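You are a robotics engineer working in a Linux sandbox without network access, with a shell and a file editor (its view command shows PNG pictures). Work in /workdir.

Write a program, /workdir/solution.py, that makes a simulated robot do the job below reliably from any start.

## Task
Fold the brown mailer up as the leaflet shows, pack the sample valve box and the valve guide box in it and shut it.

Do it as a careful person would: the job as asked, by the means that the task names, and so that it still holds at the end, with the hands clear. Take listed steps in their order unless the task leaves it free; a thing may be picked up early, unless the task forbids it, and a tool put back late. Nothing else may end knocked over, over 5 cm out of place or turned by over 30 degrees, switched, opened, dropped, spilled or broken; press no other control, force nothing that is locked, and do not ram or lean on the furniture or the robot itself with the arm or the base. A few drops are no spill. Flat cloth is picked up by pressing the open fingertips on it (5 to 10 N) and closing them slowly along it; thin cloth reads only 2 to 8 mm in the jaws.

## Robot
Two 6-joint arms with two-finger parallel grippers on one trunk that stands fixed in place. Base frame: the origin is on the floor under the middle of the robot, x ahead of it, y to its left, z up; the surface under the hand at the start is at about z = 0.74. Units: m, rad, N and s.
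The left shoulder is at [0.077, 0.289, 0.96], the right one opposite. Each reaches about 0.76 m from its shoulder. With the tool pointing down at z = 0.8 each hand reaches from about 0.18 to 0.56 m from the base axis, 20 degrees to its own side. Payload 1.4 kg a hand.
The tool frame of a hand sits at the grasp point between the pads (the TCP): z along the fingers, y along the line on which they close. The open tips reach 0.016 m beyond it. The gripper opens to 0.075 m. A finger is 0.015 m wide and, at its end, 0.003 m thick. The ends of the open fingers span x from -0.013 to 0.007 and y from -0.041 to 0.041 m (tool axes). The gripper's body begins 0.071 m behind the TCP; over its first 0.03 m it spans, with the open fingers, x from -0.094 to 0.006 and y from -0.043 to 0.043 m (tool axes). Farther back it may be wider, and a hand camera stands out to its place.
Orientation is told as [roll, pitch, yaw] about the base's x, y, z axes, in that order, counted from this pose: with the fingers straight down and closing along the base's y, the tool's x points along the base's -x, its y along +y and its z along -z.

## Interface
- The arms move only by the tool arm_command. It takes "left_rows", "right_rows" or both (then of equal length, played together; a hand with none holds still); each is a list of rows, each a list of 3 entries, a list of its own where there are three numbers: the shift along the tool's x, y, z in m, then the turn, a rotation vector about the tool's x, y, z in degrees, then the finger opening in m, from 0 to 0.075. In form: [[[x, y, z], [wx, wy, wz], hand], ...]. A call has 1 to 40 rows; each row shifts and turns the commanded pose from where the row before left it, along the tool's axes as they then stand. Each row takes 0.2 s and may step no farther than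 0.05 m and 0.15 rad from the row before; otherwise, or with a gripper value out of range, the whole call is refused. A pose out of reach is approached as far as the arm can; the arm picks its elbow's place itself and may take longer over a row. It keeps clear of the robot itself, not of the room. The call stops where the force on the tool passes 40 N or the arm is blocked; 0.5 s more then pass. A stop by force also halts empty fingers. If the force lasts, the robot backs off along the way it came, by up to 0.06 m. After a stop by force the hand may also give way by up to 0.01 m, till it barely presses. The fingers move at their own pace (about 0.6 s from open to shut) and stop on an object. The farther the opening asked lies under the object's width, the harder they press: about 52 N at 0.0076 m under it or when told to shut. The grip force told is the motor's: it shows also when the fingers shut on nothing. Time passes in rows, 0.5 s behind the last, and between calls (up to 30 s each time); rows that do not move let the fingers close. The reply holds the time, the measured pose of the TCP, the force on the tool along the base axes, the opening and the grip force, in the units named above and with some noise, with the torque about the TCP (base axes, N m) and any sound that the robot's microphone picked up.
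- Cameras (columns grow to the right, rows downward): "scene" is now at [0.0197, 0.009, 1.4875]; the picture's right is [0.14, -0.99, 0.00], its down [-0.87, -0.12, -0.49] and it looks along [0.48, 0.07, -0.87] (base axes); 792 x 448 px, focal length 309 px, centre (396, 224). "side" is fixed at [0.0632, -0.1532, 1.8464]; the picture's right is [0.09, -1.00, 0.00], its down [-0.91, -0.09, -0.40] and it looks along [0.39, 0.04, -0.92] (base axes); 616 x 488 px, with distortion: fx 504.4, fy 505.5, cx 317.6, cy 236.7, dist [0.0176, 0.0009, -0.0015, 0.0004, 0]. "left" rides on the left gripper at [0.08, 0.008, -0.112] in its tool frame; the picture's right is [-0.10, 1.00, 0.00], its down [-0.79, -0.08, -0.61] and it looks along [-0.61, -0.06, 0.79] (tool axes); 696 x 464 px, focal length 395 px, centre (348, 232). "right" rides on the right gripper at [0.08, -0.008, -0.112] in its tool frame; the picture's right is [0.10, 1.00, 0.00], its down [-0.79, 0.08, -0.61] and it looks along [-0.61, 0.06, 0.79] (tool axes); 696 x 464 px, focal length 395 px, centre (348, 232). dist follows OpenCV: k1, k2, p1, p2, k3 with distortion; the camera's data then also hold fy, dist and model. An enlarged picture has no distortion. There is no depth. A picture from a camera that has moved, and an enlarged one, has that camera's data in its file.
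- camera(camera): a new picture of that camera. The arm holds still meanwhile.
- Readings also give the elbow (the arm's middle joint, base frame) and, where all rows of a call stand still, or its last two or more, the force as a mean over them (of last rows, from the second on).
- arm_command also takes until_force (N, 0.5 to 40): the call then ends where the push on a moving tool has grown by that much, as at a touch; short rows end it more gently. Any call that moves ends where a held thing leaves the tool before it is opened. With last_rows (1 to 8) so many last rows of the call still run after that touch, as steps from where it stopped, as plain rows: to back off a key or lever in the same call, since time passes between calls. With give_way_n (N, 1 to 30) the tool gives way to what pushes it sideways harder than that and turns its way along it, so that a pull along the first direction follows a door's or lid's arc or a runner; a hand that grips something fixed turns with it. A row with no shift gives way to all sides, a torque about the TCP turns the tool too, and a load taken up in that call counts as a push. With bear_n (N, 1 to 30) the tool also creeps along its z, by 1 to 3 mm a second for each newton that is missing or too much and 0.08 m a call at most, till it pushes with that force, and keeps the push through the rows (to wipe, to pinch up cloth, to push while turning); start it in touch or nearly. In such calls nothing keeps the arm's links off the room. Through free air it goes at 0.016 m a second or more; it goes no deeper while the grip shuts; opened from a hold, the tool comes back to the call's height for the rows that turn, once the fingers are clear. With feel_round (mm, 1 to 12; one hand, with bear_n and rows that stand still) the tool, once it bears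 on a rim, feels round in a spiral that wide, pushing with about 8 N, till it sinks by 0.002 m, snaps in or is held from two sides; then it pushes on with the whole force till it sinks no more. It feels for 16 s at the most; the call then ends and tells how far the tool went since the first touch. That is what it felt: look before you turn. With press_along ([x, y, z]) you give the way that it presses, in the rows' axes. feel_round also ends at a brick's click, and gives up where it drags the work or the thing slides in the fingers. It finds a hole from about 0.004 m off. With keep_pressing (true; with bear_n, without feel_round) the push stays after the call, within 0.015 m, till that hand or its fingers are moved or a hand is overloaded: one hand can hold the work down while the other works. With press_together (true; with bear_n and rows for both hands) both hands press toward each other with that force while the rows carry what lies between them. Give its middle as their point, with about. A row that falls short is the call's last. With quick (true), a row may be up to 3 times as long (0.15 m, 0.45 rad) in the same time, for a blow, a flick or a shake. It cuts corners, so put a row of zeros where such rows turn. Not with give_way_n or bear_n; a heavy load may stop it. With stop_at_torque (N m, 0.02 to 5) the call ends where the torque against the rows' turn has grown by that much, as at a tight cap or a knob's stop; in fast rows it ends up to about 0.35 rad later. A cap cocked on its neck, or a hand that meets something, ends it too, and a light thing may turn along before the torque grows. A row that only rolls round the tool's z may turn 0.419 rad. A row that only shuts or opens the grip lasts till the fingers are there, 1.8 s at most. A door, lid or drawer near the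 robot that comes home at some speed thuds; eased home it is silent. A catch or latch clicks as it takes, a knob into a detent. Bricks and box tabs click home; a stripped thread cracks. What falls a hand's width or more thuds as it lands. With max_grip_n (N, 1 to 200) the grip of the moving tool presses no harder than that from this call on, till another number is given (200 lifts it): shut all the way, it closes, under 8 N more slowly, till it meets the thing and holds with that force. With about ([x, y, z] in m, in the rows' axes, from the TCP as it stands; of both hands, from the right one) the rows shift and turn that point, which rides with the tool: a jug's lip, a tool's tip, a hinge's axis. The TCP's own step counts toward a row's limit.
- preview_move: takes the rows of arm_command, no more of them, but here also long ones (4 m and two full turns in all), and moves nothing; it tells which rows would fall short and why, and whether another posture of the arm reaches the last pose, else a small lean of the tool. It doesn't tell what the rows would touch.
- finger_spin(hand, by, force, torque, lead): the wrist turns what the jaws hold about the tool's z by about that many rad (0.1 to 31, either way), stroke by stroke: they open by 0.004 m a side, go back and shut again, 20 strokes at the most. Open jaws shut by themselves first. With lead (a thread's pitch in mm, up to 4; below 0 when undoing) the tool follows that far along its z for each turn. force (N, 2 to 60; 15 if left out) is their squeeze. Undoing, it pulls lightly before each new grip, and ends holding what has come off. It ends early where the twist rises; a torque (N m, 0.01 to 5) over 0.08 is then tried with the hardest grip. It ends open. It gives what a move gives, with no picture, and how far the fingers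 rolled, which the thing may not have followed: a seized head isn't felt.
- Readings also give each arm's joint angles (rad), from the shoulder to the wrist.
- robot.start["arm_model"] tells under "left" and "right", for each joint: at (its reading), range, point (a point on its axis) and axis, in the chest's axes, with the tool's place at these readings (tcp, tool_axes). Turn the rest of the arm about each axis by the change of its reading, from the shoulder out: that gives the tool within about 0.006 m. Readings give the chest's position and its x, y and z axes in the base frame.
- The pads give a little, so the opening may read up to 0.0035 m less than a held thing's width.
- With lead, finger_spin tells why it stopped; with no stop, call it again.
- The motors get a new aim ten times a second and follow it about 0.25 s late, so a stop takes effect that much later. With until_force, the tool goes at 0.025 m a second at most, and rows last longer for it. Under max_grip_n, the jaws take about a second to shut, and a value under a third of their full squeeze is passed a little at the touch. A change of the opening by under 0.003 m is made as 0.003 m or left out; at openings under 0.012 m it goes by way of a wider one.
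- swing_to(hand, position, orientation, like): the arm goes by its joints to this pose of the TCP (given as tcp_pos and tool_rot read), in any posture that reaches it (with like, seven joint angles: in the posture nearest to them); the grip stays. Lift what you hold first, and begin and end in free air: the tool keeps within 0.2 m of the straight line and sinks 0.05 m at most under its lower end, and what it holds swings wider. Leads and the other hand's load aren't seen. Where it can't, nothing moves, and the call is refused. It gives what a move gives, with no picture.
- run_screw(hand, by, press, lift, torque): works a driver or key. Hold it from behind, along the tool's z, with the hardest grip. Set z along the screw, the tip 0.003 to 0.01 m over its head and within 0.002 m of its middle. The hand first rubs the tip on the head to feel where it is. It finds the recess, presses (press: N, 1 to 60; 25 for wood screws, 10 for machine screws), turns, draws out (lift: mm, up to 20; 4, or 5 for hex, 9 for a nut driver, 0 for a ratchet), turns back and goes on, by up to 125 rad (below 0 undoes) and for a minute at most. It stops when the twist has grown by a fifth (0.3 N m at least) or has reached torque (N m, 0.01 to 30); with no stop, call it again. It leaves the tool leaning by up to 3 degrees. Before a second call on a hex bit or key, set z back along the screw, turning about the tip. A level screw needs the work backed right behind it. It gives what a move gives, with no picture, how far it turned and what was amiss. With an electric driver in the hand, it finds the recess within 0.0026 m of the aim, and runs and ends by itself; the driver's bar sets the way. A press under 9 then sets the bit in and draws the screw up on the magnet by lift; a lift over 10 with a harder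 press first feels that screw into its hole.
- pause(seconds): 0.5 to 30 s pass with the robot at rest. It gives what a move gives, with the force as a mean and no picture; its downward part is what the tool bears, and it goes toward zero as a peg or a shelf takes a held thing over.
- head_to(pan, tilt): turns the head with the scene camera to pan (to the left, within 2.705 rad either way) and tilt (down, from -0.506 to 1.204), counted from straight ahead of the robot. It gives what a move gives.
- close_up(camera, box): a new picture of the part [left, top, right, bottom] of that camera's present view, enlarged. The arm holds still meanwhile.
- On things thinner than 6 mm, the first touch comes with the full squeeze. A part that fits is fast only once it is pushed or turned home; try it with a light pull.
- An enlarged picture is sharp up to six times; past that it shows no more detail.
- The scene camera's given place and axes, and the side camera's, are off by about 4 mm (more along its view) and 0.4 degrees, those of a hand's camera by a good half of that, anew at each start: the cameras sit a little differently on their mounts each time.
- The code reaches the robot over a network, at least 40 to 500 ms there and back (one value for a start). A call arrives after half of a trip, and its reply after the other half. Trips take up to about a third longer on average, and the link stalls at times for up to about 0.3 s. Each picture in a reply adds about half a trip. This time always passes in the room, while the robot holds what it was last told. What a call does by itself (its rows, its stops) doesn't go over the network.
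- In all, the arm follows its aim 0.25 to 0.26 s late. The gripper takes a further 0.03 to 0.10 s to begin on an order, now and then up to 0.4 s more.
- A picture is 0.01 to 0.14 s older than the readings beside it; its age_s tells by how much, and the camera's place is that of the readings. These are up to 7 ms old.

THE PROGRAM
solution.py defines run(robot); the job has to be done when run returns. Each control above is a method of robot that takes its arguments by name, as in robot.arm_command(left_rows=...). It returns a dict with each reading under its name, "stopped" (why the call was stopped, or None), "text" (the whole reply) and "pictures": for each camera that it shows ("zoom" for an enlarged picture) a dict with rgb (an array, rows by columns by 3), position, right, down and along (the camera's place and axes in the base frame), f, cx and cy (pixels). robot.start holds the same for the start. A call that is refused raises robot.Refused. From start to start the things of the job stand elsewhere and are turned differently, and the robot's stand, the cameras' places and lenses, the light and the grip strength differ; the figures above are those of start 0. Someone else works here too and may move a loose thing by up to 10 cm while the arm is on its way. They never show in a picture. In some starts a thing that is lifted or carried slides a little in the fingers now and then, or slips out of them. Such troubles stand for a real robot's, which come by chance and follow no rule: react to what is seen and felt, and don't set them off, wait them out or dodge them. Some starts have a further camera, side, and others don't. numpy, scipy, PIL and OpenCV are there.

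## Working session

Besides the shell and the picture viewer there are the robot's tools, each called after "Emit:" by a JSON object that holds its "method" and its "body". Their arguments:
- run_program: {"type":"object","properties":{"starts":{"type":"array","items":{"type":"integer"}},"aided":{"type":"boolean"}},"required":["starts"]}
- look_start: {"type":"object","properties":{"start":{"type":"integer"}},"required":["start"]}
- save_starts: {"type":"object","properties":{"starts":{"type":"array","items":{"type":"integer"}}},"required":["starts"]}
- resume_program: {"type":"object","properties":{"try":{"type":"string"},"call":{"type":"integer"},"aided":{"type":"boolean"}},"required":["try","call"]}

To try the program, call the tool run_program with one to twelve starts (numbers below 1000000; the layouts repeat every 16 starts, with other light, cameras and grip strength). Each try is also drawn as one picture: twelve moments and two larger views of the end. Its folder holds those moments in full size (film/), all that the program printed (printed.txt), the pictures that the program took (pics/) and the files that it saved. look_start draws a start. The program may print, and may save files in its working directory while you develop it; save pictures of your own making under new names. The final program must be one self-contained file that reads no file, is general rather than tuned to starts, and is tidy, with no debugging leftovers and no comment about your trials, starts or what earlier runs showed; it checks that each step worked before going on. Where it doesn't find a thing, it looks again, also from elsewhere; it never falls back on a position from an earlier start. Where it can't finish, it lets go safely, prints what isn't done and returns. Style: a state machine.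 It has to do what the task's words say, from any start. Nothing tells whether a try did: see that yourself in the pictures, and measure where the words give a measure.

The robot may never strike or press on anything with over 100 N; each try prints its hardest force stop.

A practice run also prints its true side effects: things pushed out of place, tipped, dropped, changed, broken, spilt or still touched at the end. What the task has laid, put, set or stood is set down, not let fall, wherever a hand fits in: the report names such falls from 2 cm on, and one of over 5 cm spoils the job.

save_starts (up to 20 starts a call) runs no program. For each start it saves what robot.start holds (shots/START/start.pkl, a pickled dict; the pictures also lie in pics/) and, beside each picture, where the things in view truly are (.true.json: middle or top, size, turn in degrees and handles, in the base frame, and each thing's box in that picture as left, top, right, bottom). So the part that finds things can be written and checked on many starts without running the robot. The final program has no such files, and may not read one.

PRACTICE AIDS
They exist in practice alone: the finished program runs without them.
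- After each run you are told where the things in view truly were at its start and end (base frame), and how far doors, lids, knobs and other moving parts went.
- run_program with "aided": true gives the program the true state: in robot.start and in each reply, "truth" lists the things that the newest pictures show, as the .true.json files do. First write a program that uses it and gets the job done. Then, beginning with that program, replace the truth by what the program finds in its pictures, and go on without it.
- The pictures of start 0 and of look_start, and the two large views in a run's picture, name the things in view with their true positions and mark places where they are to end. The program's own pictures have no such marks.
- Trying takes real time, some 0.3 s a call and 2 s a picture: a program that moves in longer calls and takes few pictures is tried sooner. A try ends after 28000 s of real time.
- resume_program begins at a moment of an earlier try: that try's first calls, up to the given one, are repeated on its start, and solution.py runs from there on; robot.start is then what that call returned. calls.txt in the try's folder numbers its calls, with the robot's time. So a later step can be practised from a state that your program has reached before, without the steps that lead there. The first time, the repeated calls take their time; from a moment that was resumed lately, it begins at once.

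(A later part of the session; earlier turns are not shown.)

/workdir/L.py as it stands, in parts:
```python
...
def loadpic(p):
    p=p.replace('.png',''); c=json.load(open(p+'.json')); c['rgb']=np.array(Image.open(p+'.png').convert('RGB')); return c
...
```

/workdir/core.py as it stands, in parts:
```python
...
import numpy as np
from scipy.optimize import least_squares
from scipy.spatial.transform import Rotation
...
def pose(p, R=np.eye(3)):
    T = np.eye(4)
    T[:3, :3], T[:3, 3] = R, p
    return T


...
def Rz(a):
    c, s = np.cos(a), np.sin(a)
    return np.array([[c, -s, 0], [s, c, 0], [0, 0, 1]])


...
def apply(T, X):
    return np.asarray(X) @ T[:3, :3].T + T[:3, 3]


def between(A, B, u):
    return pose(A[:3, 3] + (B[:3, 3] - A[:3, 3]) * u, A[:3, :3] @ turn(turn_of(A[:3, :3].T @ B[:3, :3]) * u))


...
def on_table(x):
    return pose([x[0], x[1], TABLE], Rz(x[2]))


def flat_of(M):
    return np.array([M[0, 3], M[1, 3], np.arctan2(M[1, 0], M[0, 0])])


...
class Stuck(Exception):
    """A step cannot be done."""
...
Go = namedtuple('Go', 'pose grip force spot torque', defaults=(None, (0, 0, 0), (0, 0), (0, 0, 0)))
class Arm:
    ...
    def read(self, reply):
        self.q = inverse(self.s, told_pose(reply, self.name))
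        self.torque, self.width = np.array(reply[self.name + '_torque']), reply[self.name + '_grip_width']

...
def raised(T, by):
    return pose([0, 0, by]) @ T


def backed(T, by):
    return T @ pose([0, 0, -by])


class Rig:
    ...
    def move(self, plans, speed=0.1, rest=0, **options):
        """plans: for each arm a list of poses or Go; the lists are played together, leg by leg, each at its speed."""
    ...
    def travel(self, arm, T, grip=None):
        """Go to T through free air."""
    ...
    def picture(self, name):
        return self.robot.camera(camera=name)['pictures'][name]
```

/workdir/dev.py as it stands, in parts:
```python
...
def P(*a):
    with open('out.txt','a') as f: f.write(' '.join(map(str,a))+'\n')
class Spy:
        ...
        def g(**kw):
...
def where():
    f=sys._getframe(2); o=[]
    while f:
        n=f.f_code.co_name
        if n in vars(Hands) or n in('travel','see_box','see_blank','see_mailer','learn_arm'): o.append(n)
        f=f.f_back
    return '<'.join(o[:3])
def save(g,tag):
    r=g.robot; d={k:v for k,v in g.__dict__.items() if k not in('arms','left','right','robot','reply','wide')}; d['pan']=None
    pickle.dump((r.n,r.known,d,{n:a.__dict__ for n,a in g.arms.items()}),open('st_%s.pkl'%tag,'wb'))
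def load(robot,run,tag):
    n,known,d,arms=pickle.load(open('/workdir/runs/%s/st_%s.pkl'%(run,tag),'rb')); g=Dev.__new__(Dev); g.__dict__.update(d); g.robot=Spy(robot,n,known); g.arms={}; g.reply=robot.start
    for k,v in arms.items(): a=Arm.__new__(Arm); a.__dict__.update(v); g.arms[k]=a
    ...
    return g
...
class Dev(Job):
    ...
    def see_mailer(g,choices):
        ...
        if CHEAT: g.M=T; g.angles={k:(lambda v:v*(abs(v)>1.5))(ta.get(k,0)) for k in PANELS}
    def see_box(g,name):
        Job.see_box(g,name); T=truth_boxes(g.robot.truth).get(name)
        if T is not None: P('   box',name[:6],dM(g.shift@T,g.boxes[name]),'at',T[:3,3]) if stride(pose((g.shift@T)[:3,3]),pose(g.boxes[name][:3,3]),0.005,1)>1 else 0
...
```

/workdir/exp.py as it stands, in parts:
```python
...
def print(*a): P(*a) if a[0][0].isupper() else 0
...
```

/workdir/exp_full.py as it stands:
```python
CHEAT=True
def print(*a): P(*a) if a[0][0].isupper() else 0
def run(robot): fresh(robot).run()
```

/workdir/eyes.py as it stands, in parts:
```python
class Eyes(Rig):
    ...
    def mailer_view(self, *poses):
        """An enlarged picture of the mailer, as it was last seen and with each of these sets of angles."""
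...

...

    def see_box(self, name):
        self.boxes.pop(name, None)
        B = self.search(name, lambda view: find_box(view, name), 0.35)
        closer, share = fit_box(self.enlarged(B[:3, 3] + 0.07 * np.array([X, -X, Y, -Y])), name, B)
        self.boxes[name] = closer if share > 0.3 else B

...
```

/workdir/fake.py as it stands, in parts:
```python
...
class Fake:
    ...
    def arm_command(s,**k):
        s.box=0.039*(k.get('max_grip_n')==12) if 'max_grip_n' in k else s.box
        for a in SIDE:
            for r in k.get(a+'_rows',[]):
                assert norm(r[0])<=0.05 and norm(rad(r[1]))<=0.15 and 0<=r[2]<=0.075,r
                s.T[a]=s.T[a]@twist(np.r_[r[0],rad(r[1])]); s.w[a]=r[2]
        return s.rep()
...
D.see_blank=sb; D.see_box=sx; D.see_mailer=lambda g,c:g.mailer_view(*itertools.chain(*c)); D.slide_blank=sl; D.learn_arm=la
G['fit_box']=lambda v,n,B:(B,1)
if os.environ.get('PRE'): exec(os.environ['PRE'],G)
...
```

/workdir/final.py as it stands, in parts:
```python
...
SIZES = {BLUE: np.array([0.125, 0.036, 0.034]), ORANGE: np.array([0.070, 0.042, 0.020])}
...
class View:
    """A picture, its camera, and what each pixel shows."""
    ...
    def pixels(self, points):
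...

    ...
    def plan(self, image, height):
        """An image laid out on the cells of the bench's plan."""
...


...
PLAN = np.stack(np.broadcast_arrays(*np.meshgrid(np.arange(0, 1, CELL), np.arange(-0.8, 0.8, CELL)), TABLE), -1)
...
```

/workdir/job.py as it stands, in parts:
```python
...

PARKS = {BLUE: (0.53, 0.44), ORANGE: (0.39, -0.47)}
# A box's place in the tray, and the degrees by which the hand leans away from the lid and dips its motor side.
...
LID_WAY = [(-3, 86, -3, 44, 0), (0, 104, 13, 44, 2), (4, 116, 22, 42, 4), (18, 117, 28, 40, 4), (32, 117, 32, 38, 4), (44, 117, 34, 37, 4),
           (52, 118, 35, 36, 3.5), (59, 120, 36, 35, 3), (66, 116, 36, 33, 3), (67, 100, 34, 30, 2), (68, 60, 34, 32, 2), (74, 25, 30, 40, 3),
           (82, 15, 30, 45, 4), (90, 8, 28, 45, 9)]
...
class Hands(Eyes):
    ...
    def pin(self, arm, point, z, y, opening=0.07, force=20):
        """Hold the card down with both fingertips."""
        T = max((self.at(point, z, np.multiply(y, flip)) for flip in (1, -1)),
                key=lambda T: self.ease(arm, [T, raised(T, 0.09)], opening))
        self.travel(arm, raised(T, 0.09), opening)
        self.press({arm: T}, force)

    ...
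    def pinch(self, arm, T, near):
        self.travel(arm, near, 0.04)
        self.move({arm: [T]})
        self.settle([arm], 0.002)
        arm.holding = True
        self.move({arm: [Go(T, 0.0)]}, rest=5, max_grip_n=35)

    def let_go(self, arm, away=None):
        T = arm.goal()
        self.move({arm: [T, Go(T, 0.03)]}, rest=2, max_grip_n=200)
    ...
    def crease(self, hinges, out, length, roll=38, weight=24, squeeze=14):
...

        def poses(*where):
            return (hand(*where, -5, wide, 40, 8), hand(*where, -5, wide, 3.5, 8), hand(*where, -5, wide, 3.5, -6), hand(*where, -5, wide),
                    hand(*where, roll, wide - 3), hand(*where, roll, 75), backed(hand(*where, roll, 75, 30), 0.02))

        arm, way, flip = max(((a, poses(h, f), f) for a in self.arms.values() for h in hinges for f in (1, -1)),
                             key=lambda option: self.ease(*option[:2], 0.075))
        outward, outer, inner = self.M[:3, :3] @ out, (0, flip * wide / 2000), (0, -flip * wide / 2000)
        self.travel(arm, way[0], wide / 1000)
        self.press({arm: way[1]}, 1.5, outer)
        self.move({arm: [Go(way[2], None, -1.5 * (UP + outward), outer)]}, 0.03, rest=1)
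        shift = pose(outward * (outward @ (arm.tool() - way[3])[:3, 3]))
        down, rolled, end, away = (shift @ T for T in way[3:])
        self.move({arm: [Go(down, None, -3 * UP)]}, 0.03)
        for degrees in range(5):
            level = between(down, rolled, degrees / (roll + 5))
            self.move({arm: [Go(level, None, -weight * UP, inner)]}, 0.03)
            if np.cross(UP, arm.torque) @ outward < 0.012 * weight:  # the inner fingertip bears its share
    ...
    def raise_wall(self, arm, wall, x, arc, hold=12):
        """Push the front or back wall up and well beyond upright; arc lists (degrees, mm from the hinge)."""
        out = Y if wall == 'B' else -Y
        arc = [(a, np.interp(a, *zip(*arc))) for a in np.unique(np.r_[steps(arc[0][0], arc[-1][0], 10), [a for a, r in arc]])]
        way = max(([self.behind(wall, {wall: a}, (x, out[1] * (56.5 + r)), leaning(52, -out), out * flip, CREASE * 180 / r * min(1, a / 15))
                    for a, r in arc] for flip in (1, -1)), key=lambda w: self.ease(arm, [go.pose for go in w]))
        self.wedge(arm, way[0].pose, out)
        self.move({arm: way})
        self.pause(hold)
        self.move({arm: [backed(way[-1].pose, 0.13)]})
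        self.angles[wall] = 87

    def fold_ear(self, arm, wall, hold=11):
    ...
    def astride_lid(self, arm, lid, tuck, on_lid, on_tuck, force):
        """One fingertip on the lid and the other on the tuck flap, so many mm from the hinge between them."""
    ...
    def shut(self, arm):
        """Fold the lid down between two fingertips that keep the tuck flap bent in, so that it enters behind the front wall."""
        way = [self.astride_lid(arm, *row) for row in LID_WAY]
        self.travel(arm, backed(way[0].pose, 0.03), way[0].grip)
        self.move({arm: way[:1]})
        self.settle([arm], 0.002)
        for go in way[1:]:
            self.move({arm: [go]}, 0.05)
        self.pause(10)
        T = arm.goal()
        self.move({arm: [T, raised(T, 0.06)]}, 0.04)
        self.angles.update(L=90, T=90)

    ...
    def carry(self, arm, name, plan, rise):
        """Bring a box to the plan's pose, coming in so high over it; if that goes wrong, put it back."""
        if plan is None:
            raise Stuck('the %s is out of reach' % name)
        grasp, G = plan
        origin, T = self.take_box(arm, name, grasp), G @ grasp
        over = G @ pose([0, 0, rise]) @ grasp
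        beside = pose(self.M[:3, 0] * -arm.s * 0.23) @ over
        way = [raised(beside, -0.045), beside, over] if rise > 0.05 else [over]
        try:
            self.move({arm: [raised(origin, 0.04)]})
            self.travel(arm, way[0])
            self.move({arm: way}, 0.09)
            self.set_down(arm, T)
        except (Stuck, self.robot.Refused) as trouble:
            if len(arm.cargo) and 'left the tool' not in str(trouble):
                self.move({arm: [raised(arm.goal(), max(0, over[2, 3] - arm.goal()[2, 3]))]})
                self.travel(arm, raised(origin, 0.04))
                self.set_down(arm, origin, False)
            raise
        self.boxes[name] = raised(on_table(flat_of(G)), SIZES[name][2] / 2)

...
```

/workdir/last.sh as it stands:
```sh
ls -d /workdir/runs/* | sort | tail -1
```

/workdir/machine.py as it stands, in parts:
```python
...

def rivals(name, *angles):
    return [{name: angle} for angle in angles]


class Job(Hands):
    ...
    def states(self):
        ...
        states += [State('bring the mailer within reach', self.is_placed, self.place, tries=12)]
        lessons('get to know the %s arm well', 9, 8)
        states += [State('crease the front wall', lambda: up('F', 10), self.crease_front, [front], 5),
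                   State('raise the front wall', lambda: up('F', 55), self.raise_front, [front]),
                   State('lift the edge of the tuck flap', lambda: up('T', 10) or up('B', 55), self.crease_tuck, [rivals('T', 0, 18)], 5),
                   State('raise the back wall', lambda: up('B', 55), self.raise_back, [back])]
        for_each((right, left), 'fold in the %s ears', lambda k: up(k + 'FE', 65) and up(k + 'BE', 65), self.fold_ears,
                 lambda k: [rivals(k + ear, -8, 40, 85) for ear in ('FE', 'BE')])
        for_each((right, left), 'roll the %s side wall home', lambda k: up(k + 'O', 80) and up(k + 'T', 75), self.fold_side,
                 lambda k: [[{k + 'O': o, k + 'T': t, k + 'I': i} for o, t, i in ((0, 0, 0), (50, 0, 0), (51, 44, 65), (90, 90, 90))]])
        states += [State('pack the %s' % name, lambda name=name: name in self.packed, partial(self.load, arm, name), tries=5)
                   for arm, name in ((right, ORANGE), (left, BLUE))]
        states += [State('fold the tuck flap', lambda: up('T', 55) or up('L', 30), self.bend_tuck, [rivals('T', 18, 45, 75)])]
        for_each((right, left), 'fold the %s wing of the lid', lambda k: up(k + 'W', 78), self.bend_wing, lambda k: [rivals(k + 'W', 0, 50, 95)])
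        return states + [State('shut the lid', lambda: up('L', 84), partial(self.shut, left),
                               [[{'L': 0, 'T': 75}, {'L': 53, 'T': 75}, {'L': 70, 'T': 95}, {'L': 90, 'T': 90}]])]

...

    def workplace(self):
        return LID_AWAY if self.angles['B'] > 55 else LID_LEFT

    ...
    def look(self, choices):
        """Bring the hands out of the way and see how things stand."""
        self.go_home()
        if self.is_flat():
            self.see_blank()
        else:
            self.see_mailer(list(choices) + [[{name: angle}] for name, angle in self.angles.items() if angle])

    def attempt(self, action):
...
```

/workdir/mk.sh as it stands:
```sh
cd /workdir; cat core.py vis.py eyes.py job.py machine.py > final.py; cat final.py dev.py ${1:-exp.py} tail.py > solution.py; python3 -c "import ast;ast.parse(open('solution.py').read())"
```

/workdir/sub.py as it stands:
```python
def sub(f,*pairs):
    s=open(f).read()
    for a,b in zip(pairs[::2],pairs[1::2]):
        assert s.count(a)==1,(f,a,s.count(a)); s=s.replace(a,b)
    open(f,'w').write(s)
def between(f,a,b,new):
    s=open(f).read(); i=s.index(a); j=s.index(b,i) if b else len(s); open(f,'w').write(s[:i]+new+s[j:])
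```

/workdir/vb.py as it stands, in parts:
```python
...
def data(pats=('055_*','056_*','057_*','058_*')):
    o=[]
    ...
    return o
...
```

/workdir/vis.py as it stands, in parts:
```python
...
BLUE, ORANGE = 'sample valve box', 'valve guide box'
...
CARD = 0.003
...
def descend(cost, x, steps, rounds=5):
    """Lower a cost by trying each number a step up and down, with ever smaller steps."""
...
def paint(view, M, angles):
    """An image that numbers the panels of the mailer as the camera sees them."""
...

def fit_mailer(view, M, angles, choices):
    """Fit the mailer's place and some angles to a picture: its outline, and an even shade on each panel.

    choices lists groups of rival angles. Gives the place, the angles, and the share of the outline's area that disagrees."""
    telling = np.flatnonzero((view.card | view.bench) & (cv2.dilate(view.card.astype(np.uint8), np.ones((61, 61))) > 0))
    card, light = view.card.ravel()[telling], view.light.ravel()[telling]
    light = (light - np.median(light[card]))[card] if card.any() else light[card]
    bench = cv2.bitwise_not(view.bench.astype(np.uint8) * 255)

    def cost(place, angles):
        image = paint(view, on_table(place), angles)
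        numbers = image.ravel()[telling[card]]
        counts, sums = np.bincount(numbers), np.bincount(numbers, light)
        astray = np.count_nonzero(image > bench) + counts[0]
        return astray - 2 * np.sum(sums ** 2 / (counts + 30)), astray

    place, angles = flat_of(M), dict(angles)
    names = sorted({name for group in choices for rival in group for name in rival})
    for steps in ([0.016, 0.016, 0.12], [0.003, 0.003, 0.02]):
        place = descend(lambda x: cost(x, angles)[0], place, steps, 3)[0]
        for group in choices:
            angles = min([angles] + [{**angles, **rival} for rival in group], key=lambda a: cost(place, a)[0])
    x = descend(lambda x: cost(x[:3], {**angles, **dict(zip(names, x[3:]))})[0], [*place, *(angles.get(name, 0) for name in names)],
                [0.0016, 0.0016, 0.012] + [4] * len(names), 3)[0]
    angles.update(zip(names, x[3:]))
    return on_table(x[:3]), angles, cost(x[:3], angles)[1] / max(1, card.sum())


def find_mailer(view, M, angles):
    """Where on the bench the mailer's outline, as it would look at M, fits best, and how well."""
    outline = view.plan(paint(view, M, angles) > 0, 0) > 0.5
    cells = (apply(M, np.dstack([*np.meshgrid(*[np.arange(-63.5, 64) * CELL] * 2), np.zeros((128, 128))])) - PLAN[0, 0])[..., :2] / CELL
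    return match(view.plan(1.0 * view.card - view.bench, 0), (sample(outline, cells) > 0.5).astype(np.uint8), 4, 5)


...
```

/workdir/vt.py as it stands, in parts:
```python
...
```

```bash
cd /workdir; cat /tmp/q.py; cat L.py; for s in 1 3 4 5 7 9; do echo "== $s"; cut -c1-200 runs/058_start$s/out.txt; done | head -170
```

```text
exec(open('/workdir/vb.py').read()); exec(open('/tmp/f1.py').read())
D=data(('055_*',)); ims=[]
for e in D:
    if e['id'] in('055_2:413','055_2:380','055_8:487'):
        c=picture_of(e); v=View(c,e['mounting']); M,an,bad=fit_mailer(v,*prep(e),W=1); print(fmt(e['prior'][1]),'|',fmt(e['angles']),'|',fmt(an)); ims+=[c['rgb'][60:,120:680],over(c,v,M,an)[60:,120:680]]
Image.fromarray(np.vstack([np.hstack(ims[0::2]),np.hstack(ims[1::2])])).save('/tmp/a.png')
from PIL import Image
import json,glob,time,sys
for _f in('final','dev','geo'): exec(open('/workdir/%s.py'%_f).read())
def loadpic(p):
    p=p.replace('.png',''); c=json.load(open(p+'.json')); c['rgb']=np.array(Image.open(p+'.png').convert('RGB')); return c
class R0: start={}; Refused=Exception
def ck(run,tag): return load(R0(),run,tag)
def over(c,v,M,ang):
    im=c['rgb'].copy(); l=paint(v,M,ang); e=(l!=np.roll(l,1,0))|(l!=np.roll(l,1,1)); im[e]=(255,0,255); return im
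def cls(c,v):
    im=c['rgb']//4
    for m,col in((v.bench,(0,120,0)),(v.card,(200,160,100)),(v.white,(255,255,255)),(v.blue,(0,0,255)),(v.orange,(255,60,0))): im[m]=col
    return im
== 1
   leaflet [ 0.699 -0.399 -0.241] 0.24 []
0 find the mailer and the two :  (467 58 -40) t11
14 get to know the left arm:  (467 58 -40) t52
31 get to know the right arm:  (467 58 -40) t95
49 put the sample valve box asi:  (467 58 -40) t136
72 put the valve guide box asid:  (467 58 -40) t171
93 bring the mailer within reac:  (372 47 -11) t212
106 bring the mailer within reac:  (357 29 -3) t245
119 get to know the left arm wel:  (357 29 -3) t305
148 get to know the right arm we:  (357 29 -3) t360
   vis (-0 -0 -0.3) 
177 crease the front wall: F=16 (357 33 -3) t392
   vis (0 0 0.0) lFE=8 rFE=8
190 raise the front wall: lFE=-8 F=86 rFE=-8 (358 31 -3) t446
   vis (0 0 -0.3) 
205 lift the edge of the tuck fl: T=18 (357 25 -3) t472
   vis (0 2 0.1) lBE=7 rBE=7
216 raise the back wall: lBE=-7 B=85 rBE=-7 (358 24 -3) t534
   vis (-0 -1 0.4) 
237 bring the mailer within reac: B=81 (386 -0 -90) t572
   vis (1 1 0.1) 
248 fold in the right ears: B=72 rFE=89 rBE=89 (385 2 -90) t656
   vis (0 0 0.0) 
271 fold in the left ears: lFE=87 lBE=89 (385 -0 -90) t741
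  ~ 322 latch stopped in row 2 (right hand) the held thing left the tool; the commanded pose is now the 
  ~ 325 latch heard click, click
   vis (0 -3 -1.3) T=8
295 roll the right side wall hom: F=89 B=88 rO=90 rT=90 rI=89 (387 2 -89) t829
  ~ 354 roll_side stopped in row 8 (left hand) the held thing left the tool; the commanded pose is now the 
  ~ 359 latch stopped in row 2 (left hand) the held thing left the tool; the commanded pose is now the 
  ~ 360 latch heard click, click
   vis (0 -4 0.1) lI=-13 rI=6
335 roll the left side wall home: lI=89 lT=90 lO=90 lFE=90 (389 -0 -90) t909
   vis (0 -0 0.3) 
   vis (0 0 0.5) lI=-18 lT=6
370 pack the valve guide box:  (392 2 -92) t955
   vis (0 1 -0.6) 
   box sample (0 16 3.0) at [0.377 0.008 0.76 ]
   vis (-0 1 -0.6) lI=-46
393 pack the sample valve box:  (391 3 -91) t1001
  BROKE 418 the right arm finds no clear way bend_tuck<fold_tuck<travel
   vis (0 -1 -0.3) 
415 fold the tuck flap:  (391 3 -91) t1022
  BROKE 428 the right arm finds no clear way bend_tuck<fold_tuck<travel
   vis (-0 -0 -0.4) lI=7
422 fold the tuck flap:  (393 3 -91) t1044
  BROKE 438 the right arm finds no clear way bend_tuck<fold_tuck<travel
   vis (0 -2 0.3) 
432 fold the tuck flap:  (393 3 -91) t1067
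Not done: fold the tuck flap; fold the right wing of the lid; fold the left wing of the lid; shut the lid
== 3
   leaflet [ 0.689 -0.317 -0.174] 0.23 [([0.682, -0.322], -100.0)]
0 find the mailer and the two :  (280 45 -86) t8
14 get to know the left arm:  (280 45 -86) t48
31 get to know the right arm:  (280 45 -86) t82
48 put the sample valve box asi:  (280 45 -86) t124
69 put the valve guide box asid:  (280 45 -86) t165
  ~ 102 slide_blank stopped in row 23 (right hand) the force on the tool passed its limit at 40 N (the readings
  BROKE 102 a move was cut short: stopped in row 23 (right hand): the force on the tool passed its limit at 40 N (the readings are from after  place<slide_blank<move<follow
94 bring the mailer within reac:  (289 48 -32) t213
112 bring the mailer within reac:  (325 31 -9) t246
125 bring the mailer within reac:  (340 22 -3) t280
138 get to know the left arm wel:  (340 22 -3) t341
167 get to know the right arm we:  (340 22 -3) t398
   vis (1 0 -0.6) 
196 crease the front wall: F=15 (340 30 -3) t428
   vis (1 0 -0.5) rFE=10 lFE=10
207 raise the front wall: rFE=-10 lFE=-10 F=86 (341 28 -3) t484
   vis (1 1 0.4) 
222 lift the edge of the tuck fl: T=19 (339 13 -4) t512
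   vis (1 1 -0.8) rBE=5 lBE=5
233 raise the back wall: rBE=-5 lBE=-5 B=85 (339 13 -3) t570
   vis (0 1 -0.1) 
248 bring the mailer within reac:  (381 2 -90) t607
   vis (0 0 -0.3) 
257 fold in the right ears: rFE=90 rBE=90 B=72 (381 2 -90) t691
   vis (0 1 -0.6) 
279 fold in the left ears: lFE=86 lBE=91 B=67 (378 2 -89) t773
  ~ 321 roll_side stopped in row 8 (right hand) the held thing left the tool; the commanded pose is now the 
  ~ 326 latch stopped in row 3 (right hand) the held thing left the tool; the commanded pose is now the 
  ~ 328 latch heard click, click
   vis (-0 -2 -0.7) rI=-12 T=8
300 roll the right side wall hom: rI=94 rT=86 rO=90 B=88 (384 5 -88) t864
  ~ 355 roll_side stopped in row 8 (left hand) the held thing left the tool; the commanded pose is now the 
  ~ 360 latch stopped in row 2 (left hand) the held thing left the tool; the commanded pose is now the 
  ~ 364 latch heard click, click
   vis (-0 -3 -0.6) lI=-6
338 roll the left side wall home: lI=89 lT=90 lO=90 lFE=90 (385 2 -88) t950
   vis (-0 1 -0.7) 
   vis (-0 1 -0.6) rI=-19 lI=-12
374 pack the valve guide box:  (386 3 -89) t992
   vis (1 2 -0.9) 
   box sample (0 -11 -177.7) at [0.366 0.001 0.76 ]
   vis (1 1 -0.6) rI=6
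395 pack the sample valve box:  (385 4 -89) t1046
   vis (0 -1 -0.0) 
417 fold the tuck flap: T=75 rW=96 (385 2 -89) t1142
   vis (1 4 0.2) rI=12
455 fold the left wing of the li: lW=95 (384 2 -89) t1215
  ~ 491 shut stopped in row 2 (left hand) the held thing left the tool; the commanded pose is now the 
   vis (1 -2 -0.1) rI=-23 rT=14
482 shut the lid: L=91 T=88 (374 7 -86) t1265
The mailer is folded, packed and shut.
== 4
   leaflet [ 0.806 -0.427 -0.312] 0.24 []
0 find the mailer and the two :  (429 -89 -56) t7
14 get to know the left arm:  (429 -89 -56) t37
31 get to know the right arm:  (429 -89 -56) t78
50 put the sample valve box asi:  (429 -89 -56) t110
71 put the valve guide box asid:  (429 -89 -56) t141
94 bring the mailer within reac:  (360 23 -8) t176
107 bring the mailer within reac:  (352 23 -3) t205
120 get to know the left arm wel:  (352 23 -3) t256
149 get to know the right arm we:  (352 23 -3) t304
   vis (-1 0 0.0) 
178 crease the front wall: F=14 (352 21 -3) t330
   vision stuck
   vis (6 1 1.8) rFE=9 lFE=9
189 raise the front wall: rFE=-9 F=86 lFE=-9 (352 21 -2) t382
   vis (1 0 0.3) 
210 lift the edge of the tuck fl: T=18 (350 10 -3) t408
   vision stuck
   vis (7 2 1.8) lBE=7 rBE=7
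225 raise the back wall: B=85 lBE=-7 rBE=-7 (351 6 -2) t463
   vis (-1 -0 -0.2) F=13
247 bring the mailer within reac: B=78 (388 -5 -89) t502
   vis (-0 0 -0.0) F=15
259 fold in the right ears: rFE=90 F=86 B=71 rBE=88 (386 -4 -89) t582
   vis (0 1 0.1) F=14
285 fold in the left ears: lFE=90 lBE=90 (385 -4 -89) t661
  ~ 330 roll_side stopped in row 8 (right hand) the held thing left the tool; the commanded pose is now the 
  ~ 331 roll_side stopped in row 1 (right hand) the held thing left the tool; the commanded pose is now the 
  ~ 336 latch heard click, click
  ~ 336 latch stopped in row 2 (right hand) the held thing left the tool; the commanded pose is now the 
   vis (-0 1 0.0) 
308 roll the right side wall hom: rI=90 B=88 rO=90 rT=90 (386 -2 -89) t742
  ~ 364 roll_side stopped in row 8 (left hand) the held thing left the tool; the commanded pose is now the 
  ~ 369 latch stopped in row 3 (left hand) the held thing left the tool; the commanded pose is now the 
  ~ 373 latch heard click, click
   vis (-0 -1 -0.7) lI=-46 lT=-6
347 roll the left side wall home: lI=89 lO=90 lT=90 (389 -6 -89) t820
   vis (0 1 -0.1) 
   vis (0 0 -0.0) lI=-35
383 pack the valve guide box:  (390 -4 -91) t868
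  ~ 421 set_down<carry<pack the left forearm leant on something, up  
  ~ 422 set_down<carry<pack the left forearm leant on something, up  
  ~ 423 set_down<carry<pack the left forearm leant on something, up  
  ~ 424 set_down<carry<pack the left forearm leant on something, up  
  ~ 425 carry<pack the left forearm leant on something, up  
  BROKE 434 the box does not go down load<pack<carry<set_down
   vis (-1 2 -0.3) 
408 pack the sample valve box:  (396 -6 -93) t925
  ~ 452 set_down<carry<pack the left forearm leant on something, up  
  ~ 453 set_down<carry<pack the left forearm leant on something, up  
  ~ 454 set_down<carry<pack the left forearm leant on something, up  
  ~ 455 set_down<carry<pack the left forearm leant on something, up  
  ~ 456 carry<pack the left forearm leant on something, up  
  BROKE 464 the box does not go down load<pack<carry<set_down
   vis (0 1 -0.3) lI=-39
438 pack the sample valve box:  (401 -7 -95) t982
  ~ 481 set_down<carry<pack the left forearm leant on something, up  
  ~ 482 set_down<carry<pack the left forearm leant on something, up  
  ~ 483 set_down<carry<pack the left forearm leant on something, up  
  ~ 484 set_down<carry<pack the left forearm leant on something, up  
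  ~ 485 set_down<carry<pack the left forearm leant on something, up  
  ~ 486 carry<pack the left forearm leant on something, up  
  BROKE 494 the box does not go down load<pack<carry<set_down
   vis (0 1 -0.7) lI=-66
468 pack the sample valve box:  (405 -10 -96) t1035
```

```bash
cd /workdir; cat > /tmp/e.py <<'E'
exec(open('/workdir/sub.py').read())
between('vis.py','def fit_mailer','def find_mailer','''def likeness(view):
    """A function that rates a place and angles of the mailer against a picture, by its outline and an even shade on each panel.

    It gives a cost, and the share of the card's area in which the outlines disagree."""
    solid = cv2.morphologyEx(view.card.astype(np.uint8), cv2.MORPH_OPEN, np.ones((9, 9)))
    patches = cv2.connectedComponents(solid)[1]
    largest = (patches == 1 + np.bincount(patches.ravel(), minlength=2)[1:].argmax()).astype(np.uint8)
    card = np.flatnonzero(view.card & (cv2.dilate(largest, np.ones((5, 5))) > 0))
    light = view.light.ravel()[card] - np.median(view.light.ravel()[card] if len(card) else 0)
    bench = cv2.bitwise_not(view.bench.astype(np.uint8) * 255)

    def rate(M, angles):
        image = paint(view, M, angles)
        numbers = image.ravel()[card]
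        counts, sums = np.bincount(numbers, minlength=1), np.bincount(numbers, light, 1)
        astray = np.count_nonzero(image > bench) + counts[0]
        return astray - np.sum(sums ** 2 / (counts + 30)), astray / len(card) if len(card) else 1.0
    return rate


def fit_mailer(view, M, angles, choices):
    """Fit the mailer to a picture. choices lists groups of rival angles; the first angle of each group is then measured finely.

    Gives the place, the angles, and the share of the card's area in which the outlines disagree."""
    rate, place = likeness(view), flat_of(M)
    for steps in ([0.016, 0.016, 0.12], [0.003, 0.003, 0.02]):
        place = descend(lambda x: rate(on_table(x), angles)[0], place, steps, 3)[0]
        for group in choices:
            angles = min([{**angles, **rival} for rival in group] + [angles], key=lambda a: rate(on_table(place), a)[0])
    names = sorted({next(iter(group[0])) for group in choices})
    rough, steps = [angles[name] for name in names], np.array([0.0016, 0.0016, 0.012] + [4] * len(names))

    def cost(x):
        return rate(on_table(x[:3]), {**angles, **dict(zip(names, x[3:]))})[0] + 0.2 * np.sum((x[3:] - rough) ** 2)
    x = descend(cost, np.r_[place, rough], steps, 3)[0]
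    for sign in (-1, 1):
        simplex = np.vstack([x, x + sign * np.diag(steps)])
        x = minimize(cost, x, method='Nelder-Mead', options={'initial_simplex': simplex, 'maxfev': 150}).x
    M, angles = on_table(x[:3]), {**angles, **dict(zip(names, x[3:]))}
    return M, angles, rate(M, angles)[1]


''')
sub('core.py','import least_squares','import least_squares, minimize')
E
python3 /tmp/e.py; sh mk.sh; cat > /tmp/b.py <<'E'
exec(open('/workdir/vb.py').read())
def prep(e):
    M,an=e['prior']; an=dict(an); ch=[g for g in e['choices'] if len(g)>1]
    for w in 'FB':
        for k in 'lr':
            if an[w]>55 and an[k+w+'E']==0: an[k+w+'E']=-8
    ch=[g+[dict(zip(g[0],(14,28,57)))] if len(g[0])==3 else g for g in ch]
    latched=an['lO']>80 or an['rO']>80
    side=any(len(g[0])==3 for g in ch)
    ch+=[[{k:an[k]}] for k in (['L'] if latched and not side else ['B'] if an['B']>55 else [])+['T']*int(an['T']>8)]
    return M,an,ch
D=data(); print(len(D))
R=bench(lambda v,e:fit_mailer(v,*prep(e)),D)
E
time python3 /tmp/b.py | cut -c1-150
```

```text
143
flat  n16 mean [-0.   0.  -0.2] sd [0.5 0.4 0.3] max [1.4 0.9 0.7] bad 0.006/0.014 t0.7
F     n19 mean [ 0.3  0.2 -0. ] sd [0.5 0.3 0.3] max [1.2 0.8 0.6] bad 0.005/0.021 t0.8
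B     n9 mean [ 0.9  0.1 -0. ] sd [0.6 0.6 0.5] max [2.  1.1 0.7] bad 0.010/0.036 t0.7
away  n9 mean [0.2 0.4 0.2] sd [0.4 0.5 0.3] max [1.1 1.2 0.6] bad 0.009/0.021 t1.0
ears  n24 mean [ 0.1  0.5 -0. ] sd [0.5 0.3 0.3] max [1.3 1.1 0.7] bad 0.008/0.039 t1.1
side  n11 mean [-0.1  0.4 -0.2] sd [0.4 0.8 0.3] max [0.7 1.8 0.9] bad 0.006/0.019 t1.0
tray  n38 mean [ 0.1  0.7 -0.2] sd [0.5 0.7 0.3] max [0.9 1.7 0.8] bad 0.004/0.013 t0.8
lid   n13 mean [0.1 0.9 0. ] sd [0.3 0.5 0.2] max [0.8 1.8 0.7] bad 0.007/0.011 t0.8
shut  n4 mean [ 0.3 -0.3 -0.2] sd [0.3 1.2 0.1] max [0.8 2.4 0.3] bad 0.016/0.018 t0.7
   055_0:301 away [0.6 0.4 0.3] F=8 0.01
   055_0:379 side [ 0.3  1.  -0.1] rT=9 0.01
   055_0:417 ears [ 0.5  0.9 -0.1] rFE=9 rI=-11 0.01
   055_2:380 ears [-0.4  0.5  0.3] rFE=16 rBE=14 0.01
   055_8:407 side [ 0.4 -0.1 -0.3] rT=8 0.02
   055_8:445 ears [ 0.7  0.2 -0. ] rFE=17 rBE=16 rI=-8 0.01
   055_8:487 ears [-0.2  0.  -0.4] rFE=-12 rBE=-16 0.03
   057_0:412 side [ 0.2  0.5 -0.6] lFE=7 0.01
   058_3:503 shut [ 0.8 -2.4 -0.3]  0.01
   058_5:464 lid [ 0.4  0.5 -0.1] rW=-8 0.01
real	1m3.410s
user	2m3.593s
sys	0m0.525s
```

```bash
cd /workdir; cat lv.py | head -30; cat > /tmp/w.py <<'E'
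import pickle,glob,numpy as np
for d in sorted(glob.glob('/workdir/runs/058_*')):
    f=open(d+'/log.pkl','rb'); L=[]
    while True:
        try: L.append(pickle.load(f))
        except EOFError: break
    o=[]
    for a,b in zip(L,L[1:]):
        if a['tag'].startswith('pinch') and not b['tag'].split('<')[0]=='pinch':
            o.append('%.1f'%(1e3*min(h[1] for h in a['hands'].values() if h[4]>5)) if any(h[4]>5 for h in a['hands'].values()) else '-')
    print(d[-10:],o)
E
python3 /tmp/w.py
```

```text
import sys,pickle
exec(open('/workdir/L.py').read())
def logs(d):
    f=open(d+'/log.pkl','rb'); o=[]
    while True:
        try: o.append(pickle.load(f))
        except EOFError: return o
if __name__=='__main__':
    import subprocess
    d=subprocess.check_output(['sh','last.sh']).decode().strip() if sys.argv[1]=='-' else sorted(glob.glob('/workdir/runs/'+sys.argv[1].replace('_','_start')))[-1]
    if sys.argv[2][0]=='r':
        eye=eval(sys.argv[2][1:] or '(-650,-450,450)'); E={e['n']:e for e in logs(d)}; ims=[]
        for n in map(int,sys.argv[3:]):
            e=E[max(k for k in E if k<=n)]; h={k:v[:2] for k,v in e['hands'].items()}; an=truth_angles(e['truth'])
            ims.append(render(h,e['M'],an,eye=eye,size=(420,320),f=900,text='%d %s'%(e['n'],e['tag']))); print(e['n'],clearances(h,e['M'],an))
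        sheet(ims,3); sys.exit()
    a,b=int(sys.argv[2]),int(sys.argv[3]); only=sys.argv[4].split(',') if len(sys.argv)>4 else None; hands=sys.argv[5] if len(sys.argv)>5 else 'lr'; M0=None
    def v(x): return ','.join('%d'%round(k) for k in x)
    for e in logs(d):
        if a<=e['n']<=b and 'travel' not in e['tag']:
            s='%d %s'%(e['n'],e['tag'][:7]); Mi=inv(e['M'])
            for h,(T,w,G,F,ff) in e['hands'].items():
                if h[0] in hands and (abs(T[1,3])<0.47 or T[2,3]<0.95): s+=' %s(%s) e%s F%s w%.1f/%d'%(h[0].upper(),v(apply(Mi@T,[0,0,TIP])*1000),v(Mi[:3,:3]@(T-G)[:3,3]*1000),v(Mi[:3,:3]@F),w*1000,ff)
            t=[t for t in e['truth'] if t['name']=='brown mailer']; Mt=truth_M(e['truth']); M0=Mt if M0 is None else M0
            an=truth_angles(e['truth']); print(s,' '.join('%s=%.0f'%(k,an[k]) for k in only or an if k in an and (only or abs(an[k])>1.5)),'M',v(flat_of(inv(M0)@Mt)*[1e3,1e3,57.3]),'^%d'%t[0]['tilt'] if t[0]['tilt'] else '')
058_start1 ['2.9', '2.9', '2.9', '2.9', '2.9', '2.5', '2.5', '2.2']
058_start3 ['2.7', '2.7', '2.9', '2.7', '2.7', '2.4', '2.7']
058_start4 ['2.6', '2.6', '2.9', '2.6', '2.6', '2.2', '2.6']
058_start5 ['2.7', '2.7', '2.7', '2.7', '2.7', '2.3', '2.7']
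058_start7 ['2.7', '2.7', '2.6', '2.7', '2.7', '2.4', '2.7']
058_start9 ['2.7', '2.7', '2.7', '2.7', '2.7', '2.2', '2.7']
```

```bash
cd /workdir; cat > /tmp/e.py <<'E'
exec(open('/workdir/sub.py').read())
sub('vis.py',"angles = min([{**angles, **rival} for rival in group] + [angles], key=","angles = min([angles] + [{**angles, **rival} for rival in group], key=")
sub('eyes.py',"""    def see_box(self, name):""","""    def approach(self, arm, T, grip=None):
        \"\"\"Bring a hand next to the mailer, and see that this still lies where it did.\"\"\"
        self.travel(arm, T, grip)
        if likeness(self.mailer_view())(self.M, self.angles)[1] > 0.2:
            raise Stuck('the mailer is no longer where it was seen')

    def see_box(self, name):""")
sub('job.py',"PARKS = {BLUE: (0.53, 0.44)","PARKS = {BLUE: (0.30, 0.48)",
"        self.travel(arm, raised(T, 0.09), opening)\n","        self.approach(arm, raised(T, 0.09), opening)\n",
"        self.travel(arm, near, 0.04)\n","        self.approach(arm, near, 0.04)\n",
"""        self.move({arm: [Go(T, 0.0)]}, rest=5, max_grip_n=35)
""","""        self.move({arm: [Go(T, 0.0)]}, rest=5, max_grip_n=35)
        if abs(arm.width - CARD) > 0.002:
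            raise Stuck('the fingers have missed the card')
""",
"        self.travel(arm, way[0], wide / 1000)\n","        self.approach(arm, way[0], wide / 1000)\n",
"        self.angles[wall] = 87\n","        self.angles.update({wall: 87, 'l' + wall + 'E': -8, 'r' + wall + 'E': -8})\n",
"""        way = [self.astride_lid(arm, *row) for row in LID_WAY]
        self.travel(arm, backed(way[0].pose, 0.03), way[0].grip)
""","""        lid = self.angles['L']
        rows = [row for row in LID_WAY if row[0] > min(lid, 64)]
        way = [self.astride_lid(arm, *row) for row in ([(lid - 4, min(rows[0][1], self.angles['T']) - 8, 25, 40, 0)] + rows if lid > 15 else LID_WAY)]
        self.approach(arm, backed(way[0].pose, 0.03), way[0].grip)
""",
"""            self.travel(arm, way[0])
""","""            (self.approach if rise > 0.05 else self.travel)(arm, way[0])
""")
sub('machine.py',"""            self.see_mailer(list(choices) + [[{name: angle}] for name, angle in self.angles.items() if angle])
""","""            loose = ['L' if self.is_walled('l') and self.is_walled('r') else 'B', 'T']
            self.see_mailer(list(choices) + [rivals(name, self.angles[name]) for name in loose if self.angles[name] or name == 'L'])
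""",
"lambda k: up(k + 'O', 80) and up(k + 'T', 75), self.fold_side","self.is_walled, self.fold_side",
"((0, 0, 0), (50, 0, 0), (51, 44, 65), (90, 90, 90))]])","WALL_SHAPES]])",
"""    def workplace(self):""","""    def is_walled(self, key):
        return self.angles[key + 'O'] > 80 and self.angles[key + 'T'] > 75

    def workplace(self):""",
"""

def rivals(""","""# How a side wall may lie: the angles of its outer wall, its top and its inner wall.
WALL_SHAPES = [(0, 0, 0), (50, 0, 0), (14, 28, 57), (51, 44, 65), (90, 90, 90)]


def rivals(""",
"""self.bend_tuck, [rivals('T', 18, 45, 75)])]""","""self.bend_tuck,
                         [rivals('T', 18, 45, 75), rivals('rW', 0, 50, 95)])]""")
sub('dev.py',"    def see_box(g,name):","""    def approach(g,arm,T,grip=None):
        g.travel(arm,T,grip); a=likeness(g.mailer_view())(g.M,g.angles)[1]
        if a>0.06: P('   approach',where(),'%.2f'%a)
        if a>0.2: raise Stuck('the mailer is no longer where it was seen')
    def see_box(g,name):""")
sub('fake.py',"G['fit_box']=lambda v,n,B:(B,1)","G['fit_box']=lambda v,n,B:(B,1); G['likeness']=lambda v:lambda *a:(0,0)",
"s.box=0.039*(k.get('max_grip_n')==12) if 'max_grip_n' in k else s.box","s.box={12:0.039,35:0.003}.get(k['max_grip_n'],0) if 'max_grip_n' in k else s.box")
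E
python3 /tmp/e.py; sh mk.sh exp_full.py; for s in 1 4; do python3 fake.py $s | cut -c1-150 | tail -32; done
```

```text
20 put the valve guide box asid:  (476 66 -39) t0
34 bring the mailer within reac:  (350 20 0) t0
42 get to know the left arm wel:  (350 20 0) t0
42 get to know the right arm we:  (350 20 0) t0
42 crease the front wall:  (350 20 0) t0
55 raise the front wall:  (350 20 0) t0
70 lift the edge of the tuck fl:  (350 20 0) t0
83 raise the back wall:  (350 20 0) t0
98 bring the mailer within reac:  (372 8 -91) t0
108 fold in the right ears:  (372 8 -91) t0
128 fold in the left ears:  (372 8 -91) t0
  ~ 166 latch heard click
  ~ 167 latch heard click
  ~ 168 latch heard click
  ~ 169 latch heard click
  ~ 170 latch heard click
  ~ 171 latch heard click
148 roll the right side wall hom:  (372 8 -91) t0
  ~ 194 latch heard click
  ~ 195 latch heard click
  ~ 196 latch heard click
  ~ 197 latch heard click
  ~ 198 latch heard click
  ~ 199 latch heard click
176 roll the left side wall home:  (372 8 -91) t0
204 pack the valve guide box:  (372 8 -91) t0
222 pack the sample valve box:  (372 8 -91) t0
240 fold the tuck flap:  (372 8 -91) t0
274 fold the left wing of the li:  (372 8 -91) t0
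300 shut the lid:  (372 8 -91) t0
The mailer is folded, packed and shut.

20 put the valve guide box asid:  (426 -85 -56) t0
34 bring the mailer within reac:  (350 20 0) t0
42 get to know the left arm wel:  (350 20 0) t0
42 get to know the right arm we:  (350 20 0) t0
42 crease the front wall:  (350 20 0) t0
55 raise the front wall:  (350 20 0) t0
70 lift the edge of the tuck fl:  (350 20 0) t0
83 raise the back wall:  (350 20 0) t0
98 bring the mailer within reac:  (372 8 -91) t0
108 fold in the right ears:  (372 8 -91) t0
128 fold in the left ears:  (372 8 -91) t0
  ~ 166 latch heard click
  ~ 167 latch heard click
  ~ 168 latch heard click
  ~ 169 latch heard click
  ~ 170 latch heard click
  ~ 171 latch heard click
148 roll the right side wall hom:  (372 8 -91) t0
  ~ 194 latch heard click
  ~ 195 latch heard click
  ~ 196 latch heard click
  ~ 197 latch heard click
  ~ 198 latch heard click
  ~ 199 latch heard click
176 roll the left side wall home:  (372 8 -91) t0
204 pack the valve guide box:  (372 8 -91) t0
222 pack the sample valve box:  (372 8 -91) t0
240 fold the tuck flap:  (372 8 -91) t0
274 fold the left wing of the li:  (372 8 -91) t0
300 shut the lid:  (372 8 -91) t0
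The mailer is folded, packed and shut.
```

```bash
cd /workdir; cat > /tmp/q.py <<'E'
exec(open('/workdir/L.py').read())
ims=[]
for s in (1,3,4,5,7,9):
    p=sorted(glob.glob('/workdir/runs/058_start%d/pics/*_scene.png'%s))[-1]; c=loadpic(p); v=View(c); im=c['rgb'].copy()
    corners=np.array(list(itertools.product((-0.5,0.5),repeat=3)))*SIZES[BLUE]
    px=v.pixels(apply(pose([0.30,0.48,0.757],Rz(np.pi/2)),corners)); cv2.polylines(im,[cv2.convexHull(px.astype(np.int32))],True,(255,0,255),1)
    ims.append(im[100:448,0:500])
Image.fromarray(np.vstack([np.hstack(ims[:3]),np.hstack(ims[3:])])).save('/tmp/a.png')
E
python3 /tmp/q.py
```

```text
(no output)
```

View /tmp/a.png

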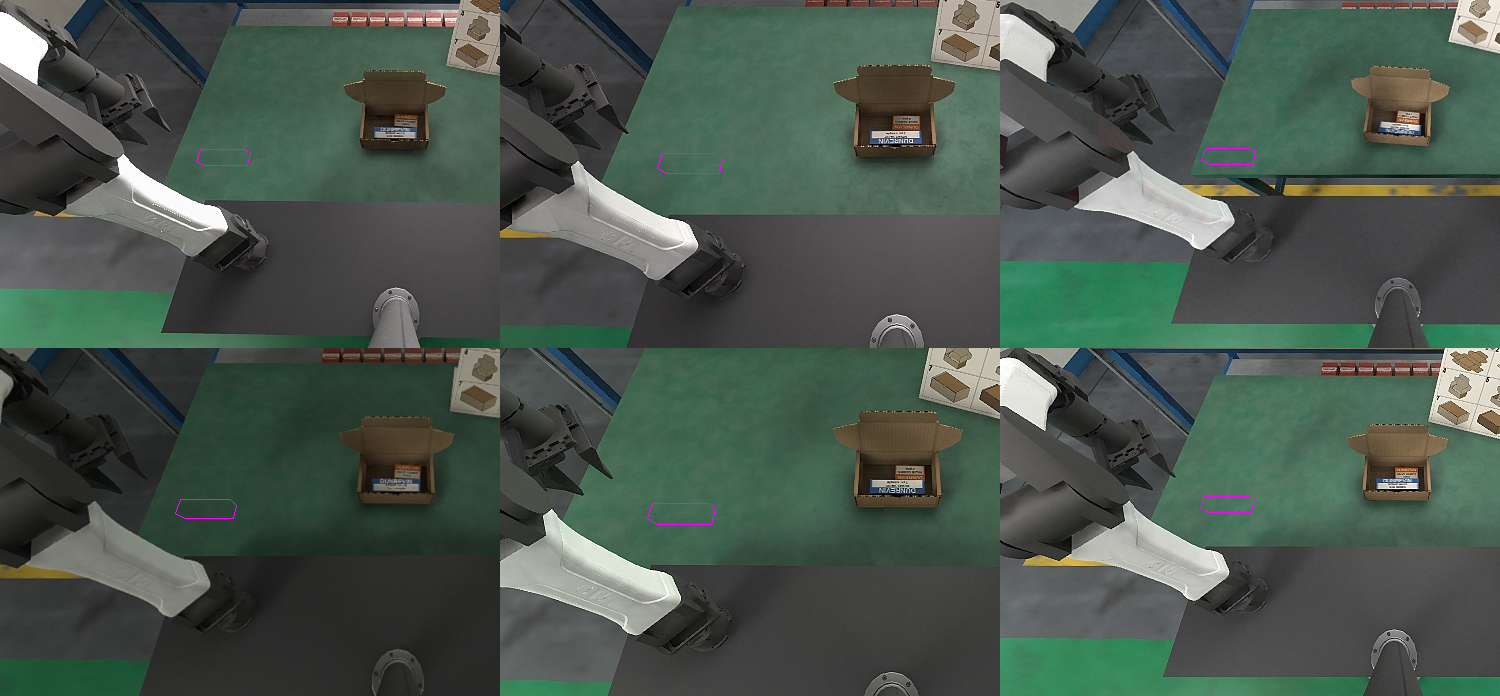

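```bash
cd /workdir; cat > /tmp/q.py <<'E'
exec(open('/workdir/L.py').read())
import os
for s in sorted(int(x) for x in os.listdir('shots') if x.isdigit()):
    st=pickle.load(open('shots/%d/start.pkl'%s,'rb')); v=View(st['pictures']['scene']); b=v.plan(v.bench,0)>0.5
    b=cv2.morphologyEx(b.astype(np.uint8),cv2.MORPH_OPEN,np.ones((3,3))); n,lab=cv2.connectedComponents(b); k=np.bincount(lab[b>0]).argmax(); p=PLAN[lab==k]
    print(s,'x %.3f y %.3f..%.3f'%(p[:,0].min(),p[:,1].min(),p[:,1].max()),end=' | ')
E
python3 /tmp/q.py
```

```text
0 x 0.225 y -0.635..0.505 | 1 x 0.175 y -0.660..0.635 | 2 x 0.235 y 0.230..0.705 | 3 x 0.180 y -0.590..0.695 | 4 x 0.235 y -0.710..0.590 | 5 x 0.190 y -0.650..0.650 | 6 x 0.230 y -0.595..0.700 | 7 x 0.190 y -0.410..0.765 | 8 x 0.190 y 0.025..0.750 | 9 x 0.190 y -0.500..0.635 | 10 x 0.155 y -0.750..0.560 | 11 x 0.195 y -0.575..0.640 | 12 x 0.190 y -0.075..0.695 | 13 x 0.195 y -0.695..0.605 | 14 x 0.180 y -0.710..0.600 | 15 x 0.195 y -0.745..0.135 | 116 x 0.220 y -0.700..0.595 | 117 x 0.195 y -0.650..0.580 | 118 x 0.240 y -0.605..0.705 | 119 x 0.170 y -0.490..0.760 | 120 x 0.185 y 0.005..0.730 | 121 x 0.185 y -0.590..0.720 | 122 x 0.170 y -0.755..0.550 | 123 x 0.195 y -0.530..0.660 | 124 x 0.190 y -0.120..0.710 | 125 x 0.200 y -0.680..0.540 | 126 x 0.185 y -0.680..0.510 | 127 x 0.185 y -0.745..0.160 | 128 x 0.220 y -0.750..0.545 | 129 x 0.190 y -0.620..0.590 | 130 x 0.235 y -0.595..0.400 | 131 x 0.195 y -0.615..0.700 | 132 x 0.230 y -0.705..0.590 | 133 x 0.190 y -0.645..0.550 | 134 x 0.220 y -0.580..0.705 | 135 x 0.185 y -0.560..0.750 | 
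```

```bash
cd /workdir; sed -i 's/PARKS = {BLUE: (0.30, 0.48)/PARKS = {BLUE: (0.30, 0.465)/' job.py; sed -i 's/^CHEAT=True/CHEAT=False/' exp_full.py; sh mk.sh exp_full.py; for s in 0 2 6 8; do python3 fake.py $s | grep -v click | cut -c1-150 | grep -i -E "broke|done|EXC|shut\." ; done
```

```text
The mailer is folded, packed and shut.
The mailer is folded, packed and shut.
The mailer is folded, packed and shut.
The mailer is folded, packed and shut.
```

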